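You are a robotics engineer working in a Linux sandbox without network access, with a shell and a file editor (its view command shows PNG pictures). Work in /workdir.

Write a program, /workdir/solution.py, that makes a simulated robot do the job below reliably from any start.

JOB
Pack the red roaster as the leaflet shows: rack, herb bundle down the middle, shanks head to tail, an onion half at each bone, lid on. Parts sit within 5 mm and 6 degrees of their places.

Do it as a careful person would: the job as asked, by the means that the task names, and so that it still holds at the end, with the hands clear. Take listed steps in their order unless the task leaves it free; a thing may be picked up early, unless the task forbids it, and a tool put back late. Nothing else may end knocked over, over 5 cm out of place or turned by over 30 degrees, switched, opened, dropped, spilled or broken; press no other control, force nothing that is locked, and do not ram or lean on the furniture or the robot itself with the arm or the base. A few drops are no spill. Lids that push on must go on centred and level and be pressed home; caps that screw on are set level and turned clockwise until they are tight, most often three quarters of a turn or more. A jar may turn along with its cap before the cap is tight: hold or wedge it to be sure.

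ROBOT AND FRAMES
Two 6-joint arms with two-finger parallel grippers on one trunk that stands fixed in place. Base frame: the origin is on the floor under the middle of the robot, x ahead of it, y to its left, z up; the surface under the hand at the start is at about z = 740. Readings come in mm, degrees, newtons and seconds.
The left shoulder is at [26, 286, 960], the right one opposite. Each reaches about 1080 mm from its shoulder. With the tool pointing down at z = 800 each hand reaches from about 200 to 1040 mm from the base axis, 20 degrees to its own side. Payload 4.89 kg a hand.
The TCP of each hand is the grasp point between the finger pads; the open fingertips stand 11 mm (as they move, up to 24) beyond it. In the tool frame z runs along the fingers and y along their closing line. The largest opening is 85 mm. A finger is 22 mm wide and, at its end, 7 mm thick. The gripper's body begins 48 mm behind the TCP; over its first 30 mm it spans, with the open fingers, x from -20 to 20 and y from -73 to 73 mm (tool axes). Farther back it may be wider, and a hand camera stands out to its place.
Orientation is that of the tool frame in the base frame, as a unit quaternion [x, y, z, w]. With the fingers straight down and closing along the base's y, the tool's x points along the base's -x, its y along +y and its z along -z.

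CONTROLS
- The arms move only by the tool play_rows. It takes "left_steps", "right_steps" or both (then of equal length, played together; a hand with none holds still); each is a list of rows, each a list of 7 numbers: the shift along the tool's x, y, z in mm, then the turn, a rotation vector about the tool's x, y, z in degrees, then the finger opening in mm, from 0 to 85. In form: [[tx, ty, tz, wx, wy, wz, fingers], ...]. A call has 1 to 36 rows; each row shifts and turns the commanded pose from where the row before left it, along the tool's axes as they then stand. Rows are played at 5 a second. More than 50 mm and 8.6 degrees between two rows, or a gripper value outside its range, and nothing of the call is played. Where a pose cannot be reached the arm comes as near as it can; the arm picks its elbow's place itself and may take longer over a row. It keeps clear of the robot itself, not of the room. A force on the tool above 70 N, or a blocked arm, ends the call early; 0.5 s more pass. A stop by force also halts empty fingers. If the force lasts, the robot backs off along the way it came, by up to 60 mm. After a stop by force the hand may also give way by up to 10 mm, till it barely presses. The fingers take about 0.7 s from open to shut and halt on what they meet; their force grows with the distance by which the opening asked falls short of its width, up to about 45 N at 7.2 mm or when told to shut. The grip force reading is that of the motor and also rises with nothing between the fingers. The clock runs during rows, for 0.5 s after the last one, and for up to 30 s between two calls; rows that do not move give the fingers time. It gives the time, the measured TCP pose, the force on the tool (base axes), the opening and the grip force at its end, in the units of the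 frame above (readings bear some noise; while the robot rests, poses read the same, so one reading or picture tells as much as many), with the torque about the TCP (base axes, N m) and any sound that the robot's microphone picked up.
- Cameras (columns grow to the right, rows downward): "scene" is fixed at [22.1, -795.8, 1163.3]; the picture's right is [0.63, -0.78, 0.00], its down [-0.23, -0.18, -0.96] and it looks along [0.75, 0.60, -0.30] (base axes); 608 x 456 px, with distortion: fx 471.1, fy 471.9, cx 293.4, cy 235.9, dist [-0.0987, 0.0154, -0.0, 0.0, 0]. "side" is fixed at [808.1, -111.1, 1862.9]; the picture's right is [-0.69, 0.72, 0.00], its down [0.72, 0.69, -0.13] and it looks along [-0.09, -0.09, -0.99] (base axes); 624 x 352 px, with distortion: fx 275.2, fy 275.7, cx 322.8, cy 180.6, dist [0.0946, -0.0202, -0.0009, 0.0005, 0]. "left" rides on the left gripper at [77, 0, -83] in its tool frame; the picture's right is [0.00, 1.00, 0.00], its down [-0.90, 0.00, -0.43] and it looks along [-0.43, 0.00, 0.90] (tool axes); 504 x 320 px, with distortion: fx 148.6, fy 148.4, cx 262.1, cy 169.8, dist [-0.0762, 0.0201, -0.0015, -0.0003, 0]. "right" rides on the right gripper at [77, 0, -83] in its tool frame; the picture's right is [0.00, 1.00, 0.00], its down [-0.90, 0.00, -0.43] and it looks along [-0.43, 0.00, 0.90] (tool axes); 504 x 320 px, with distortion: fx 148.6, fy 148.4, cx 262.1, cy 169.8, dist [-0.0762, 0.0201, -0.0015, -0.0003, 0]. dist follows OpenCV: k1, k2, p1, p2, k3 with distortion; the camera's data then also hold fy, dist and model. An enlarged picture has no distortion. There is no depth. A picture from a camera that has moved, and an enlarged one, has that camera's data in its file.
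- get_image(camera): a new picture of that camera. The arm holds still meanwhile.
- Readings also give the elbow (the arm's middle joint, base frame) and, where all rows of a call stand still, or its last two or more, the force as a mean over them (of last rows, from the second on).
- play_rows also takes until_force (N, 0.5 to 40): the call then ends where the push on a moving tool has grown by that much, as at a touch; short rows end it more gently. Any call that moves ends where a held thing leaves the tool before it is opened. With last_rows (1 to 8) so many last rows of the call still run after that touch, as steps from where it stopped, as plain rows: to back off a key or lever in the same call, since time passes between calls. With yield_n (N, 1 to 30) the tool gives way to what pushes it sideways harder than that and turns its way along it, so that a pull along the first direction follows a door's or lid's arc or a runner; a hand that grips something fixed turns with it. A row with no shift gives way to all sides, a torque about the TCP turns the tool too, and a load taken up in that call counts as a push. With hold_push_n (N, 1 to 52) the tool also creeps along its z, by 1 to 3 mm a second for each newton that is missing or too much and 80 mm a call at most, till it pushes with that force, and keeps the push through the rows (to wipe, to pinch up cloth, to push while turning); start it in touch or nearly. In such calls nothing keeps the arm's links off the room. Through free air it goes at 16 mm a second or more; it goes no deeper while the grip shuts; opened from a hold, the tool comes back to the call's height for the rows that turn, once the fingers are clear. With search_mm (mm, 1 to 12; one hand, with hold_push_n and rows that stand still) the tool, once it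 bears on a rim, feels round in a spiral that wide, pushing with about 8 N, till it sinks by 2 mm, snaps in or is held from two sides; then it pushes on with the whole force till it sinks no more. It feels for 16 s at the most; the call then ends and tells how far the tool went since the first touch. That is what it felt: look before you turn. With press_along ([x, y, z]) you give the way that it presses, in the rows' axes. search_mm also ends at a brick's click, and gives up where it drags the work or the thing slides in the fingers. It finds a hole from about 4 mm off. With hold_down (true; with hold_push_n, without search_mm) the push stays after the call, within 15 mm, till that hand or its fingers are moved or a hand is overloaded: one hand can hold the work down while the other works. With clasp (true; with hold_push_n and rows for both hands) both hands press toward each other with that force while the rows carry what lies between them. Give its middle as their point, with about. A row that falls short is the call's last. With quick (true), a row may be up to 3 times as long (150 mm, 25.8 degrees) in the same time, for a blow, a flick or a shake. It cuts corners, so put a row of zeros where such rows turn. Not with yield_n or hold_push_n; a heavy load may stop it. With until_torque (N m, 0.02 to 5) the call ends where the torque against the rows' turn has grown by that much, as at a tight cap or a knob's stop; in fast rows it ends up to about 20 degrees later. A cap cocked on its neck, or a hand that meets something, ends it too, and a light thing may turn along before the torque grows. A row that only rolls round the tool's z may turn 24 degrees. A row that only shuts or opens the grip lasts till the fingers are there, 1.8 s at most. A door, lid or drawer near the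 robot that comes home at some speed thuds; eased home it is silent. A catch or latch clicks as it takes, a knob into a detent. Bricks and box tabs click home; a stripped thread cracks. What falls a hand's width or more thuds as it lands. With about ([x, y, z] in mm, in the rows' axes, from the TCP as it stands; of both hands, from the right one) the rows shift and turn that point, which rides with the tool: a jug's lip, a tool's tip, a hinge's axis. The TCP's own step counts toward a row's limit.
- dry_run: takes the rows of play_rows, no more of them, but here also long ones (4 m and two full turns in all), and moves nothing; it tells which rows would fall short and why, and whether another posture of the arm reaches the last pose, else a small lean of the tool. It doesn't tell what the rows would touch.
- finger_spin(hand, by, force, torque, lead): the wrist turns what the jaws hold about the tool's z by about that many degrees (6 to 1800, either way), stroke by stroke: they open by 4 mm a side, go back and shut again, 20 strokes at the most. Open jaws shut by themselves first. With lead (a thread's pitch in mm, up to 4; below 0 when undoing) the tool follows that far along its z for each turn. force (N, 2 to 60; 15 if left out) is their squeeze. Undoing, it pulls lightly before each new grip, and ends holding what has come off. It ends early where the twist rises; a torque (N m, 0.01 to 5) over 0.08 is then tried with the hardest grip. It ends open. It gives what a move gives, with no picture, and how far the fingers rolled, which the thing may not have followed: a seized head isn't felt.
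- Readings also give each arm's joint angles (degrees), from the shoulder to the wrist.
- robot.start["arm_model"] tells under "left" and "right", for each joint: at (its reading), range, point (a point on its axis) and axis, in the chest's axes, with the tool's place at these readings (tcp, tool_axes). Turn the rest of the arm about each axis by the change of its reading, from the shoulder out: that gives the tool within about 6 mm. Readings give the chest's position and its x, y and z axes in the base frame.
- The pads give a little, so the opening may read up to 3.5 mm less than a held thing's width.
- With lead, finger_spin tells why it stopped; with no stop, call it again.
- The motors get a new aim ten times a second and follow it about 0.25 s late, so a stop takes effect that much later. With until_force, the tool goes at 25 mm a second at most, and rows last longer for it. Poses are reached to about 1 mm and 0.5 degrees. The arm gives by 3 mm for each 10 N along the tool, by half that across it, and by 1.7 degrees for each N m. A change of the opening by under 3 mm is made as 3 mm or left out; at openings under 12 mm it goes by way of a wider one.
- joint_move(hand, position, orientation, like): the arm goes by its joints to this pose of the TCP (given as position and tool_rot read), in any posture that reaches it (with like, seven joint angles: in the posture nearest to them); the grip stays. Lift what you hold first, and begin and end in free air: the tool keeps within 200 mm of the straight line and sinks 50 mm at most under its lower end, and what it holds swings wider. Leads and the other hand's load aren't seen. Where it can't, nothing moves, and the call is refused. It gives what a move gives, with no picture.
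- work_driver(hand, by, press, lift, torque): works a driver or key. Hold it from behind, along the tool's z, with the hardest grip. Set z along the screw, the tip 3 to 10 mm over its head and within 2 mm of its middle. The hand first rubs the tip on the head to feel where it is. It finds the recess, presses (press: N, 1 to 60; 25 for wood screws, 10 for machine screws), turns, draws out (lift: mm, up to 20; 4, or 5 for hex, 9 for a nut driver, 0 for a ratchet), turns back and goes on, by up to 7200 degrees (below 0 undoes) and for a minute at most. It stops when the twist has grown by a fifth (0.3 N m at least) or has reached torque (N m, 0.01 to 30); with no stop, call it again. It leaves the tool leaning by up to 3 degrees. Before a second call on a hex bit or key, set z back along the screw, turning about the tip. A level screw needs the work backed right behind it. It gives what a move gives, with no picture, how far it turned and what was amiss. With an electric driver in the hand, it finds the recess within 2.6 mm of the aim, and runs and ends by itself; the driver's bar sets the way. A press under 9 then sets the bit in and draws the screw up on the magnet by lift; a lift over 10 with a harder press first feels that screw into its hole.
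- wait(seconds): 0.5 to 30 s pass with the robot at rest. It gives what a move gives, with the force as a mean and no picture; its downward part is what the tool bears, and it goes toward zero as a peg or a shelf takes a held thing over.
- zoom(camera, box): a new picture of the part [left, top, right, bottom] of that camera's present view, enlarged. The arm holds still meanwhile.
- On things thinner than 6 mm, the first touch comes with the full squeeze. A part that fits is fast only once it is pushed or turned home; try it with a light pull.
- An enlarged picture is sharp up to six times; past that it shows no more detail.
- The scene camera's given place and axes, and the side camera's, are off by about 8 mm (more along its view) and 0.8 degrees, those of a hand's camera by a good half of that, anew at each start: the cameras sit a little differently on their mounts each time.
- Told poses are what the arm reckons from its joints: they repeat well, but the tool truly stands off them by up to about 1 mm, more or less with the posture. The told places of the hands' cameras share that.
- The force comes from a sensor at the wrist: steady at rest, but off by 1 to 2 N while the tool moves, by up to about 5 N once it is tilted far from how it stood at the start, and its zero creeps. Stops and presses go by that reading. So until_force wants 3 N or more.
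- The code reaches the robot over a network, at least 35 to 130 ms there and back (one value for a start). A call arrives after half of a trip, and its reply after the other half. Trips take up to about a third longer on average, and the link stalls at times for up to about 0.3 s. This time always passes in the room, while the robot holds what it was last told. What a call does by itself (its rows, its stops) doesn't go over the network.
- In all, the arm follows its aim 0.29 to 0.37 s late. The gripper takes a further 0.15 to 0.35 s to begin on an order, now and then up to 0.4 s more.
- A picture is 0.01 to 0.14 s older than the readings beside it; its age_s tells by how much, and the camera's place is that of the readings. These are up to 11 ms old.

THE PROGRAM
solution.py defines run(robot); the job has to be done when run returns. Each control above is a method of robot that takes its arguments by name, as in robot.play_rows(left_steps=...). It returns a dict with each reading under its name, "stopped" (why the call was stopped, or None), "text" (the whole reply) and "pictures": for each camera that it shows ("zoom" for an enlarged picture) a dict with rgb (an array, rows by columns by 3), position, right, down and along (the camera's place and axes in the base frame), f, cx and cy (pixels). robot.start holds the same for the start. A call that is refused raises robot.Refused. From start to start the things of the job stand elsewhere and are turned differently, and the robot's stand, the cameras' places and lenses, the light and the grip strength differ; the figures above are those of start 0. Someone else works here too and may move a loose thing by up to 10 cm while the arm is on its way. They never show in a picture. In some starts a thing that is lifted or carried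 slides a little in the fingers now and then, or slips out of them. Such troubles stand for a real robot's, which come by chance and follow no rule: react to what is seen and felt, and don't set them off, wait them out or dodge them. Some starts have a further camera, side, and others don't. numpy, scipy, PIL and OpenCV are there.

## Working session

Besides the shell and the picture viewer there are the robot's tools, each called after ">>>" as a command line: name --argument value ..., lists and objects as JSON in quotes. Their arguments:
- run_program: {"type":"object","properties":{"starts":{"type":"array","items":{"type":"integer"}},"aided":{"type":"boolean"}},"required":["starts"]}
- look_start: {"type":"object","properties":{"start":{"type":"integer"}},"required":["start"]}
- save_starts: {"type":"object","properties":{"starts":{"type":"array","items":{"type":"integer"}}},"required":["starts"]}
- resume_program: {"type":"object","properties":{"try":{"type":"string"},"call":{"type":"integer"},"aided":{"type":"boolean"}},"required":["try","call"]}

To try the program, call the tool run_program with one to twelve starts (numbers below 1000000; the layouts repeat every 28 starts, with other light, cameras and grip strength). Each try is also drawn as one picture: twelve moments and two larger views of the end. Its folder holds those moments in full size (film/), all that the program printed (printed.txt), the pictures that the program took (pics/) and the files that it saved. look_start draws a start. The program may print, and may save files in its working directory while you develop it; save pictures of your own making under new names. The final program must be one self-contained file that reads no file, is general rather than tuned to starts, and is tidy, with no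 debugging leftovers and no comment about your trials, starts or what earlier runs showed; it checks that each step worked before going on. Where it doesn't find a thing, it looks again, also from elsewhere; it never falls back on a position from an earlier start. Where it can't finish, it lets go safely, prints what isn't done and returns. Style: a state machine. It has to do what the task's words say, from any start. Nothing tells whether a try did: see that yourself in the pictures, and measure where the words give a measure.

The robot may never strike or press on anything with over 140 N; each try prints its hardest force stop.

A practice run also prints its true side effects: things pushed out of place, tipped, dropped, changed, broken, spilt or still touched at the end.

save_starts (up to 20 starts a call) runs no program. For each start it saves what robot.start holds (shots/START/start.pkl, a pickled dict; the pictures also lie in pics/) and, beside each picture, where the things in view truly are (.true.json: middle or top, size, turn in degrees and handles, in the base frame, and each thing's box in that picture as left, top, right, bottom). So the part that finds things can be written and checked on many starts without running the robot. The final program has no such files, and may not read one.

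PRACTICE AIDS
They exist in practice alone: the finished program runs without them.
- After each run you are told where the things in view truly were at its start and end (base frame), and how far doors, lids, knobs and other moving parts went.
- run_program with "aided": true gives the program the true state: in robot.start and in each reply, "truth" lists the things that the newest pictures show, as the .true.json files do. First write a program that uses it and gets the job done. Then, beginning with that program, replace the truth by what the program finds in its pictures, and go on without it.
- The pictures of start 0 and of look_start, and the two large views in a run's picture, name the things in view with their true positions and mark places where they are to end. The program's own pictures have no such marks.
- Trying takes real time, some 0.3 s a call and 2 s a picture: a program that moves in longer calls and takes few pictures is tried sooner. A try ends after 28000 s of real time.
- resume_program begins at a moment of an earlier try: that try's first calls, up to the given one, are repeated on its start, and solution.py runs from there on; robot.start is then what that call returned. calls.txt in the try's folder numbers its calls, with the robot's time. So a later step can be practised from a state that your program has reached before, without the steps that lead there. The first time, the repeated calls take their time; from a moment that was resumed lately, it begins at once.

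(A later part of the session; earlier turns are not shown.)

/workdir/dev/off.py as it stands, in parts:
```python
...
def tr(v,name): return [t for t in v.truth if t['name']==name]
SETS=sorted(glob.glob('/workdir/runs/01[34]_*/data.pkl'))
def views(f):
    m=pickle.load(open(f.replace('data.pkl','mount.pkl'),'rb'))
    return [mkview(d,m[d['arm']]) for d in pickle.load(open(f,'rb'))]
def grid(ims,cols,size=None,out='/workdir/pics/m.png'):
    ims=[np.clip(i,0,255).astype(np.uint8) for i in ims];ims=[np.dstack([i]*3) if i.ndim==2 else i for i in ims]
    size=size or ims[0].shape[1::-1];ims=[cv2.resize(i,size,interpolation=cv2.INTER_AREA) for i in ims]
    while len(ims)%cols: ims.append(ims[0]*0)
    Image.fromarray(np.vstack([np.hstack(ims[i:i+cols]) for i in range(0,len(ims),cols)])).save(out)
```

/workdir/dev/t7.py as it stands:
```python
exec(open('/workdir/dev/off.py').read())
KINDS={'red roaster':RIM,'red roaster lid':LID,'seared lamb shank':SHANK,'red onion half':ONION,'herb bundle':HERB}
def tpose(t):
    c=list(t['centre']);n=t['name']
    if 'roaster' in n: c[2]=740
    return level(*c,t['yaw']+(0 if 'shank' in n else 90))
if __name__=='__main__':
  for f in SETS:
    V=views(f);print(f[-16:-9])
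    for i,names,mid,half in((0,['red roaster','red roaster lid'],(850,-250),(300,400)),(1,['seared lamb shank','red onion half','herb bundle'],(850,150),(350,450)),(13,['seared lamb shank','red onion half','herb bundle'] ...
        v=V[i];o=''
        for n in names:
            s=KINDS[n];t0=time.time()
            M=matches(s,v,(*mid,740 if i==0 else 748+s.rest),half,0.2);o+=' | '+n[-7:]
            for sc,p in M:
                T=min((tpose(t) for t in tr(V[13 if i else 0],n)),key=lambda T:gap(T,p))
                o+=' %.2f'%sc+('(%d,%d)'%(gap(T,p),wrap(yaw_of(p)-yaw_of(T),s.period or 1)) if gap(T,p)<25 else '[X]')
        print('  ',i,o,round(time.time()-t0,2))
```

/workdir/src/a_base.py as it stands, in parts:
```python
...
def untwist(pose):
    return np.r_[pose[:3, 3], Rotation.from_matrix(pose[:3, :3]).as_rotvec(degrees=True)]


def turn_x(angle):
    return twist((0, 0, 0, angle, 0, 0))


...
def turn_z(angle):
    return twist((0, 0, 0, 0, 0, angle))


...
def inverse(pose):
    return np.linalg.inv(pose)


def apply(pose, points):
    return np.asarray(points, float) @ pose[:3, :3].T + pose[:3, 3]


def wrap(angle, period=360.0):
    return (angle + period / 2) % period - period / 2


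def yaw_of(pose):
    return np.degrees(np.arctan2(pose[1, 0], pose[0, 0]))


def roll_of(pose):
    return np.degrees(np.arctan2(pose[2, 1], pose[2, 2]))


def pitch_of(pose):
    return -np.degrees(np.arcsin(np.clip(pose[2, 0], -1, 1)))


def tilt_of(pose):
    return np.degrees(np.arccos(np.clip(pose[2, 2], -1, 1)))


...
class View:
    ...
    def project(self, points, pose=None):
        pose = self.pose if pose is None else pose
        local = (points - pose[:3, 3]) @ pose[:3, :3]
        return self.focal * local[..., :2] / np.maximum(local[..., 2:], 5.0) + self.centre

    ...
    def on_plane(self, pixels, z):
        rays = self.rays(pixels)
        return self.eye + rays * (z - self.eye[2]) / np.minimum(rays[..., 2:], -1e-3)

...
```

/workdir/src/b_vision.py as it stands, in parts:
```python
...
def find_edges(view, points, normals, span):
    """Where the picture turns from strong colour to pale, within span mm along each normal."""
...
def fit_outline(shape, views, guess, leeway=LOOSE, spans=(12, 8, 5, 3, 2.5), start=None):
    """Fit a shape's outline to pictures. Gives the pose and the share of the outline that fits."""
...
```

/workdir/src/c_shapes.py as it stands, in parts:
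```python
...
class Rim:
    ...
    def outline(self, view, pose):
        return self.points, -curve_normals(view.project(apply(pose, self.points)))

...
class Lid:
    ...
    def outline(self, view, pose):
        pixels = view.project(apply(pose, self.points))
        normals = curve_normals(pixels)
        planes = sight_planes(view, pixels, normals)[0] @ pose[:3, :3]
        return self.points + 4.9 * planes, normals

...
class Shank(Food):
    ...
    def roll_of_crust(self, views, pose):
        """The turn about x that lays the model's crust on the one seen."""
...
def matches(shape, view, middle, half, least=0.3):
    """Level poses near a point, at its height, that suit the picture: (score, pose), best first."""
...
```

```bash
cd /workdir && cat > dev/t9.py <<'E'
__name__='x'
exec(open('/workdir/dev/t7.py').read())
def draw(v,s,p):
    im=(255*(v.rgb/255.)**.75).astype(np.uint8).copy()
    o,n=s.outline(v,p)
    if len(o)<5: return im
    px,found,vis=find_edges(v,apply(p,o),n,2.5)
    for q,ok in zip(v.project(apply(p,o)),found): cv2.circle(im,tuple(q.round().astype(int)),1,(0,255,255) if ok else (255,0,0),-1)
    return im
ims=[]
sel=sys.argv[1]
for f in SETS:
    V=views(f);print(f[-16:-9],end=' ')
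    if sel=='rim':
        for n,I in(('red roaster',[6]),('red roaster lid',[7,8]),('red roaster lid',[7]),('red roaster lid',[8])):
            s=KINDS[n];T=tpose(tr(V[0],n)[0]);vs=[V[i] for i in I]
            g=matches(s,vs[0],T[:3,3]+[10,-10,0],(100,100))[0]
            p,sh=fit_outline(s,vs,g[1],FLAT)
            p2,sh2=fit_outline(s,vs,p,LOOSE)
            e=untwist(inverse(T)@p);e[5]=wrap(e[5],180)
            print('|',n[-5:],round(g[0],2),e[[0,1,5]].round(1),round(sh,2),untwist(inverse(p)@p2)[2:5].round(1),end=' ')
            if len(I)>1 or s is RIM: ims.append(draw(vs[0],s,p))
        print();continue
    for i in range(14,24,2):
        n=V[i].label;s=KINDS[n]
        if sel not in n: continue
        vs=V[i:i+2];c=vs[0].on_plane(vs[0].size/2,765)
        t=min(tr(vs[0],n),key=lambda t:np.linalg.norm(np.array(t['centre'][:2])-c[:2]));T=tpose(t)
        t0=time.time()
        g=matches(s,vs[0],(*(T[:2,3]+[8,-8]),748+s.rest),(40,40))[0][1]
        lee=(40,40,40,.02,20,40) if s is not ONION else (40,40,40,10,10,.02)
        p,sh=fit_outline(s,vs,g,lee)
        if s is SHANK:
            p=p@turn_x(s.roll_of_crust(vs,p));p,sh=fit_outline(s,vs,p,lee,(4,2.5));p=p@turn_x(s.roll_of_crust(vs,p))
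        if s is HERB:
            if abs(wrap(yaw_of(p)-yaw_of(T)))>90: p=p@turn_z(180)
            p,sh=fit_outline(s,vs,p,lee,(4,2.5));p2,sh2=fit_outline(s,vs,p@turn_z(180),lee,(4,2.5));print('flip',round(sh2-sh,2),end=' ')
        e=apply(inverse(T),p[:3,3]) if s is not ONION else p[:3,3]-T[:3,3]
        print('|',e.round(1),'yaw %.1f roll %.0f pitch %.0f tilt %.0f/%d share %.2f  %.1fs'%(wrap(yaw_of(p)-yaw_of(T),s.period or 1),roll_of(p),pitch_of(p),tilt_of(p),t['tilt'],sh,time.time()-t0),end=' ')
        ims+=[draw(v,s,p) for v in vs]
    print()
k=int(sys.argv[2]) if len(sys.argv)>2 else 0
grid(ims[k:k+16],4)
E
python3 dev/t9.py rim; python3 dev/t9.py shank; python3 dev/t9.py herb;python3 dev/t9.py onion
```

```text
start30 | aster 0.98 [-0.9 -0.9  0.1] 1.0 [ 0.1  0.1 -0.4] | r lid 0.88 [ -9.2 -11.7  -5.5] 0.25 [26.3 13.5  0.2] | r lid 0.88 [ -6.2 -14.4  -1.2] 0.39 [27.   6.5 -0.4] | r lid 0.89 [11.3 12.8 -2.1] 0.43 [32.7  4.   4.4] 
start56 | aster 0.96 [-0.5 -0.4 -0.5] 1.0 [-0.5  0.  -0.2] | r lid 0.84 [-11.3   4.   11.8] 0.23 [ 20.  -12.4  -3.2] | r lid 0.84 [-9.3  7.8  1.8] 0.36 [25.8 -5.8  0.3] | r lid 0.86 [-9.1 11.8  2.1] 0.32 [30.8  3.2  3.1] 
start61 | aster 0.95 [ 0.5 -1.  -0.5] 1.0 [-0.4  0.2 -0.5] | r lid 0.9 [-11.1   3.4  11.3] 0.17 [ 22.7 -11.5  -0.1] | r lid 0.9 [-8.5  6.8  1.9] 0.33 [27.6 -5.4  1.3] | r lid 0.88 [ 9.8 10.9 -1.9] 0.39 [30.3  5.3  4.4] 
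start62 | aster 0.97 [ 1.1 -0.4  0.6] 1.0 [-0.3 -0.7  0.4] | r lid 0.89 [-16.2   5.6  11.9] 0.22 [15.5 -9.3 -1.8] | r lid 0.89 [-12.   -9.   -0.9] 0.31 [28.6  5.3 -1.2] | r lid 0.89 [-15.    0.1  14.5] 0.25 [32.2 -6.5 -5.5] 
start63 | aster 0.91 [-0.8 -1.1  0.1] 0.98 [-0.8  0.2  0.1] | r lid 0.88 [ -9.6 -12.4  -3.6] 0.24 [25.  14.1  0.3] | r lid 0.88 [-9.4  7.2  2. ] 0.31 [26.8 -4.7  1.6] | r lid 0.86 [-14.8   5.3  10.7] 0.24 [ 19.7  13.8 -13.7] 
start64 | aster 0.92 [-0.  -0.6  0.5] 1.0 [-1.   0.3 -0.2] | r lid 0.85 [-8.4  4.3 12.3] 0.21 [ 20.5 -12.   -2.5] | r lid 0.85 [-8.3  2.8  9.1] 0.23 [25.6 -5.7  0.8] | r lid 0.87 [-9.5 12.6  2.2] 0.3 [29.5  3.6  2.9] 
start71 | aster 0.96 [-0.1 -0.8  0.4] 1.0 [0.2 0.4 0.1] | r lid 0.89 [-11.4  -5.6 -11.4] 0.24 [ 24.1 -13.3  -1.3] | r lid 0.89 [-9.2  7.7  2. ] 0.32 [27.   4.4 -1.6] | r lid 0.87 [-12.8   5.5  -2.7] 0.26 [ 25.3  -1.3 -12. ] 
start72 | aster 0.95 [-0.2 -1.3  0.9] 1.0 [ 0.1  0.3 -0.2] | r lid 0.85 [-2.7 11.9  4.1] 0.24 [14.8  4.3 -2.3] | r lid 0.85 [ 3.7 11.9 -4.3] 0.34 [27.  -5.5 -0.5] | r lid 0.88 [10.   9.  -2.6] 0.28 [31.1 -0.3  3.9] 
start75 | aster 0.96 [ 0.6 -0.8 -0.6] 1.0 [-0.3 -0.3  0.2] | r lid 0.86 [ -2.9 -11.6  -2.5] 0.21 [26.9 13.8 -0.6] | r lid 0.86 [ 3.5 -1.6 10.1] 0.21 [27.4 -5.9  1. ] | r lid 0.86 [ -8.4 -11.1  -3.4] 0.28 [31.6  3.9  3.2] 
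start77 | aster 0.95 [-0.7 -0.9  0.2] 0.99 [-1.1  0.3 -0.3] | r lid 0.88 [11.7  5.1 -0.4] 0.19 [19.7 12.2 -3.4] | r lid 0.88 [ 6.2  6.6 -0.9] 0.11 [25.8  8.2 -0.8] | r lid 0.84 [10.4  6.5 -2.8] 0.2 [26.9  0.9  3.8] 
start81 | aster 0.95 [0.9 0.6 0.1] 0.99 [-0.3  0.2  0.2] | r lid 0.88 [ -8.5 -10.3  -2.5] 0.3 [23.5 14.4  0.4] | r lid 0.88 [-10.    2.5  -2. ] 0.24 [26.2 -5.   1.3] | r lid 0.88 [-8.9 11.6  5.3] 0.26 [27.4  8.3  0.8] 
start30 | [ 0.1 -0.6  3. ] yaw -0.0 roll 86 pitch 15 tilt 86/81 share 0.84  0.3s | [0.4 1.2 2.7] yaw -0.2 roll 2 pitch -0 tilt 2/0 share 0.98  0.3s 
start56 | [-0.3  0.9  1.7] yaw -0.8 roll 1 pitch 0 tilt 1/0 share 0.96  0.3s | [-0.2  1.1  1.2] yaw -0.8 roll 2 pitch 0 tilt 2/0 share 0.97  0.3s 
start61 | [ 0.9 -0.3  2.9] yaw -1.0 roll 10 pitch -1 tilt 10/0 share 0.96  0.3s | [-2.8 -0.8  3.4] yaw -0.7 roll 1 pitch 0 tilt 1/0 share 0.96  0.3s 
start62 | [1.1 0.7 1.1] yaw -0.9 roll 10 pitch -0 tilt 10/0 share 0.96  0.3s | [ 0.3 -1.7  2.1] yaw -0.9 roll 16 pitch 12 tilt 19/15 share 0.93  0.3s 
start63 | [0.8 0.2 2.4] yaw -1.0 roll 5 pitch 0 tilt 5/0 share 0.97  0.3s | [0.2 0.3 2.5] yaw -1.0 roll 5 pitch 0 tilt 5/0 share 0.93  0.3s 
start64 | [-2.1 -2.8  1.5] yaw -2.3 roll -158 pitch 6 tilt 158/110 share 0.55  0.3s | [-2.2 -0.7  2.4] yaw -0.7 roll 2 pitch -0 tilt 2/0 share 0.97  0.3s 
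start71 | [-1.2  0.7 -0.3] yaw 0.1 roll 5 pitch 0 tilt 5/0 share 0.95  0.3s | [-1.9  1.   0.3] yaw 0.1 roll 5 pitch 0 tilt 5/0 share 0.94  0.3s 
start72 | [-0.4  1.9  1.7] yaw 0.5 roll 6 pitch -1 tilt 6/0 share 0.95  0.3s | [ 0.3 -1.7  3.7] yaw 0.6 roll 86 pitch 16 tilt 86/81 share 0.86  0.3s 
start75 | [ 1.1  0.1 -4.7] yaw -0.3 roll 6 pitch 10 tilt 12/0 share 0.83  0.3s | [-1.  -1.4  2.4] yaw -0.5 roll 5 pitch 5 tilt 7/5 share 0.94  0.3s 
start77 | [ 0.6 -0.8  4.3] yaw 1.2 roll 106 pitch 12 tilt 106/103 share 0.84  0.3s | [-1.5  0.9  2.5] yaw -0.6 roll 2 pitch 0 tilt 2/0 share 0.95  0.3s 
start81 | [-1.2 -2.   3. ] yaw -0.7 roll 5 pitch 0 tilt 5/0 share 0.98  0.3s | [-2.2 -0.9  2.5] yaw -0.8 roll 5 pitch 0 tilt 5/0 share 0.93  0.3s 
start30 flip 0.02 | [0.1 1.5 1.8] yaw 0.1 roll -0 pitch -1 tilt 1/0 share 0.61  0.2s 
start56 flip 0.02 | [-1.2 -0.3  1.6] yaw -1.3 roll -0 pitch -1 tilt 1/0 share 0.60  0.2s 
start61 flip -0.01 | [-2.4  1.8  3.1] yaw -1.4 roll -0 pitch 1 tilt 1/0 share 0.65  0.2s 
start62 flip -0.04 | [-0.9  1.8  0.8] yaw -0.1 roll 0 pitch -1 tilt 1/0 share 0.76  0.2s 
start63 flip -0.01 | [-0.7 -0.8  2.3] yaw -0.3 roll 0 pitch -1 tilt 1/0 share 0.74  0.2s 
start64 flip 0.02 | [-1.2 -1.1  1.5] yaw -0.2 roll 0 pitch -1 tilt 1/0 share 0.61  0.2s 
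start71 flip 0.01 | [ 0.3 -0.2  0.7] yaw -0.2 roll 0 pitch -1 tilt 1/0 share 0.65  0.2s 
start72 flip 0.01 | [2.5 2.5 0.8] yaw 0.6 roll 0 pitch -1 tilt 1/0 share 0.74  0.2s 
start75 flip -0.02 | [-0.  -1.2  1.7] yaw -0.3 roll -0 pitch -1 tilt 1/0 share 0.74  0.2s 
start77 flip -0.02 | [-0.7 -1.1  3.1] yaw 0.6 roll 0 pitch 1 tilt 1/60 share 0.57  0.2s 
start81 flip 0.01 | [-0.3 -0.6  1.4] yaw -1.3 roll -0 pitch 13 tilt 13/15 share 0.63  0.2s 
start30 | [0.6 1.  7.1] yaw 0.4 roll 12 pitch 3 tilt 12/0 share 0.86  0.1s | [1.3 2.4 7.4] yaw -0.0 roll 4 pitch -1 tilt 4/0 share 0.79  0.1s 
start56 | [-0.6 -3.4  1.1] yaw 0.1 roll 34 pitch -16 tilt 37/26 share 0.73  0.1s | [0.4 0.8 5.8] yaw 0.1 roll 1 pitch 8 tilt 8/0 share 0.77  0.1s 
start61 | [-3.3 -0.2  7.6] yaw 0.1 roll -1 pitch -9 tilt 9/0 share 0.85  0.1s | [-1.4  3.5  1.6] yaw -0.4 roll -28 pitch 4 tilt 28/17 share 0.74  0.1s 
start62 | [-3.1 -2.1  2.1] yaw -0.3 roll 27 pitch -23 tilt 35/0 share 0.84  0.1s | [-2.8 -0.6  1. ] yaw -0.4 roll 8 pitch -22 tilt 23/0 share 0.72  0.1s 
start63 | [-1.1  1.8  4.4] yaw -0.4 roll 4 pitch -12 tilt 12/0 share 0.77  0.1s | [-1.4  2.1  4.5] yaw -0.5 roll 1 pitch -20 tilt 20/0 share 0.78  0.1s 
start64 | [-0.8  1.1  6.4] yaw -0.3 roll -2 pitch 6 tilt 6/0 share 0.70  0.1s | [-1.1 -0.7  6.6] yaw 0.3 roll 10 pitch 2 tilt 10/0 share 0.71  0.1s 
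start71 | [-2.5  3.1  4.7] yaw -0.1 roll 0 pitch -8 tilt 8/0 share 0.68  0.1s | [-2.   2.5  1.9] yaw -0.3 roll 2 pitch -14 tilt 14/0 share 0.72  0.1s 
start72 | [-2.6 -0.1  4.9] yaw 0.1 roll 3 pitch 1 tilt 3/0 share 0.68  0.1s | [-4.3 -1.1  2.8] yaw -0.3 roll 10 pitch -15 tilt 18/0 share 0.69  0.1s 
start75 | [-0.3  1.   7.1] yaw 0.3 roll 2 pitch 10 tilt 10/0 share 0.86  0.1s | [-2.7  2.1  3.6] yaw -0.4 roll 2 pitch -21 tilt 21/0 share 0.74  0.1s 
start77 | [-0.1  2.3  7. ] yaw 0.4 roll -5 pitch 9 tilt 10/0 share 0.74  0.1s | [-1.3  1.5  7.6] yaw 0.2 roll -4 pitch -4 tilt 6/0 share 0.77  0.1s 
start81 | [-2.  -0.3  6.8] yaw 0.1 roll -2 pitch -10 tilt 10/0 share 0.91  0.1s | [-3.5  0.5  6. ] yaw -0.4 roll -5 pitch -15 tilt 16/0 share 0.73  0.1s 
```

```bash
cd /workdir && sed -i 's/return self.points + 4.9 \* planes, normals/return self.points - 4.9 * planes, normals/' src/c_shapes.py && python3 dev/t9.py rim; python3 dev/t9.py onion >/dev/null; cp pics/m.png pics/m2.png;  python3 dev/t9.py herb >/dev/null
```

```text
start30 | aster 0.98 [-0.9 -0.9  0.1] 1.0 [ 0.1  0.1 -0.4] | r lid 0.88 [-0.6 -1.6 -0.6] 0.85 [3.  0.6 0.5] | r lid 0.88 [-1.2 -1.7 -0.1] 1.0 [ 1.5 -0.4 -0.5] | r lid 0.89 [0.  1.4 0.2] 0.78 [2.2 0.8 0.4] 
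start56 | aster 0.96 [-0.5 -0.4 -0.5] 1.0 [-0.5  0.  -0.2] | r lid 0.84 [-1.3 -0.5 -0.7] 0.85 [1.8 0.2 0.9] | r lid 0.84 [-2.  -1.9  0.1] 1.0 [-0.  -0.3 -0.2] | r lid 0.86 [-0.7  0.5  0.1] 1.0 [0.6 0.1 0.2] 
start61 | aster 0.95 [ 0.5 -1.  -0.5] 1.0 [-0.4  0.2 -0.5] | r lid 0.9 [ 0.1 -2.8 -0.3] 0.85 [1.9 0.6 0.2] | r lid 0.9 [-0.3 -3.   0. ] 1.0 [ 0.9 -0.2 -0.3] | r lid 0.88 [ 0.7 -0.7  0. ] 0.83 [0.5 2.  0.2] 
start62 | aster 0.97 [ 1.1 -0.4  0.6] 1.0 [-0.3 -0.7  0.4] | r lid 0.89 [-1.5  0.9  1.3] 0.78 [ 4.1 -1.1  0. ] | r lid 0.89 [-1.8  1.1  1.1] 1.0 [1.3 0.  0.4] | r lid 0.89 [ 1.5 -1.3  0. ] 0.59 [ 2.4 -1.4  0.1] 
start63 | aster 0.91 [-0.8 -1.1  0.1] 0.98 [-0.8  0.2  0.1] | r lid 0.88 [-0.8 -2.2  0.1] 0.83 [1.6 1.1 0.7] | r lid 0.88 [-0.7 -2.3  0.1] 1.0 [-0.1 -0.  -0.2] | r lid 0.86 [-1.   0.1  0. ] 0.86 [0.7 1.9 0.5] 
start64 | aster 0.92 [-0.  -0.6  0.5] 1.0 [-1.   0.3 -0.2] | r lid 0.85 [ 0.  -1.   0.2] 0.78 [1.4 1.  0.7] | r lid 0.85 [ 0.1 -1.4  0.1] 0.99 [-0.2 -0.2 -0.3] | r lid 0.87 [-0.2  1.2  0.2] 0.92 [-0.   0.5  0.1] 
start71 | aster 0.96 [-0.1 -0.8  0.4] 1.0 [0.2 0.4 0.1] | r lid 0.89 [-0.5 -1.7  0.1] 0.75 [ 2.3 -1.4 -0.4] | r lid 0.89 [-0.4 -1.8  0. ] 1.0 [-0.4 -0.1  0.2] | r lid 0.87 [-2.4  1.2  0.3] 0.84 [ 0.4 -2.2  0.4] 
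start72 | aster 0.95 [-0.2 -1.3  0.9] 1.0 [ 0.1  0.3 -0.2] | r lid 0.85 [0.4 1.8 0.1] 0.74 [3.9 1.2 0.5] | r lid 0.85 [ 0.2  1.9 -0. ] 1.0 [ 1.1 -0.1 -0.4] | r lid 0.88 [ 1.7 -2.   0.2] 0.9 [2.2 0.6 0.4] 
start75 | aster 0.96 [ 0.6 -0.8 -0.6] 1.0 [-0.3 -0.3  0.2] | r lid 0.86 [-0.1 -2.5 -0. ] 0.8 [2.5 1.  0.7] | r lid 0.86 [-0.3 -2.7 -0.1] 1.0 [ 0.6 -0.3 -0.4] | r lid 0.86 [0.6 0.2 0.1] 0.88 [1.2 0.8 0.2] 
start77 | aster 0.95 [-0.7 -0.9  0.2] 0.99 [-1.1  0.3 -0.3] | r lid 0.88 [ 1.2  0.1 -1.4] 0.68 [1.1 1.9 0.4] | r lid 0.88 [ 1.5  1.4 -0.2] 0.75 [-0.   0.2 -0.3] | r lid 0.84 [ 0.9 -1.3 -0.1] 0.84 [0.8 0.2 0.2] 
start81 | aster 0.95 [0.9 0.6 0.1] 0.99 [-0.3  0.2  0.2] | r lid 0.88 [ 0.5  0.4 -0.4] 0.85 [1.3 1.3 0.2] | r lid 0.88 [ 0.2  0.3 -0.2] 1.0 [-0.4  0.1 -0.2] | r lid 0.88 [ 1.5  2.3 -0.1] 0.82 [0.5 2.4 0.2] 
```

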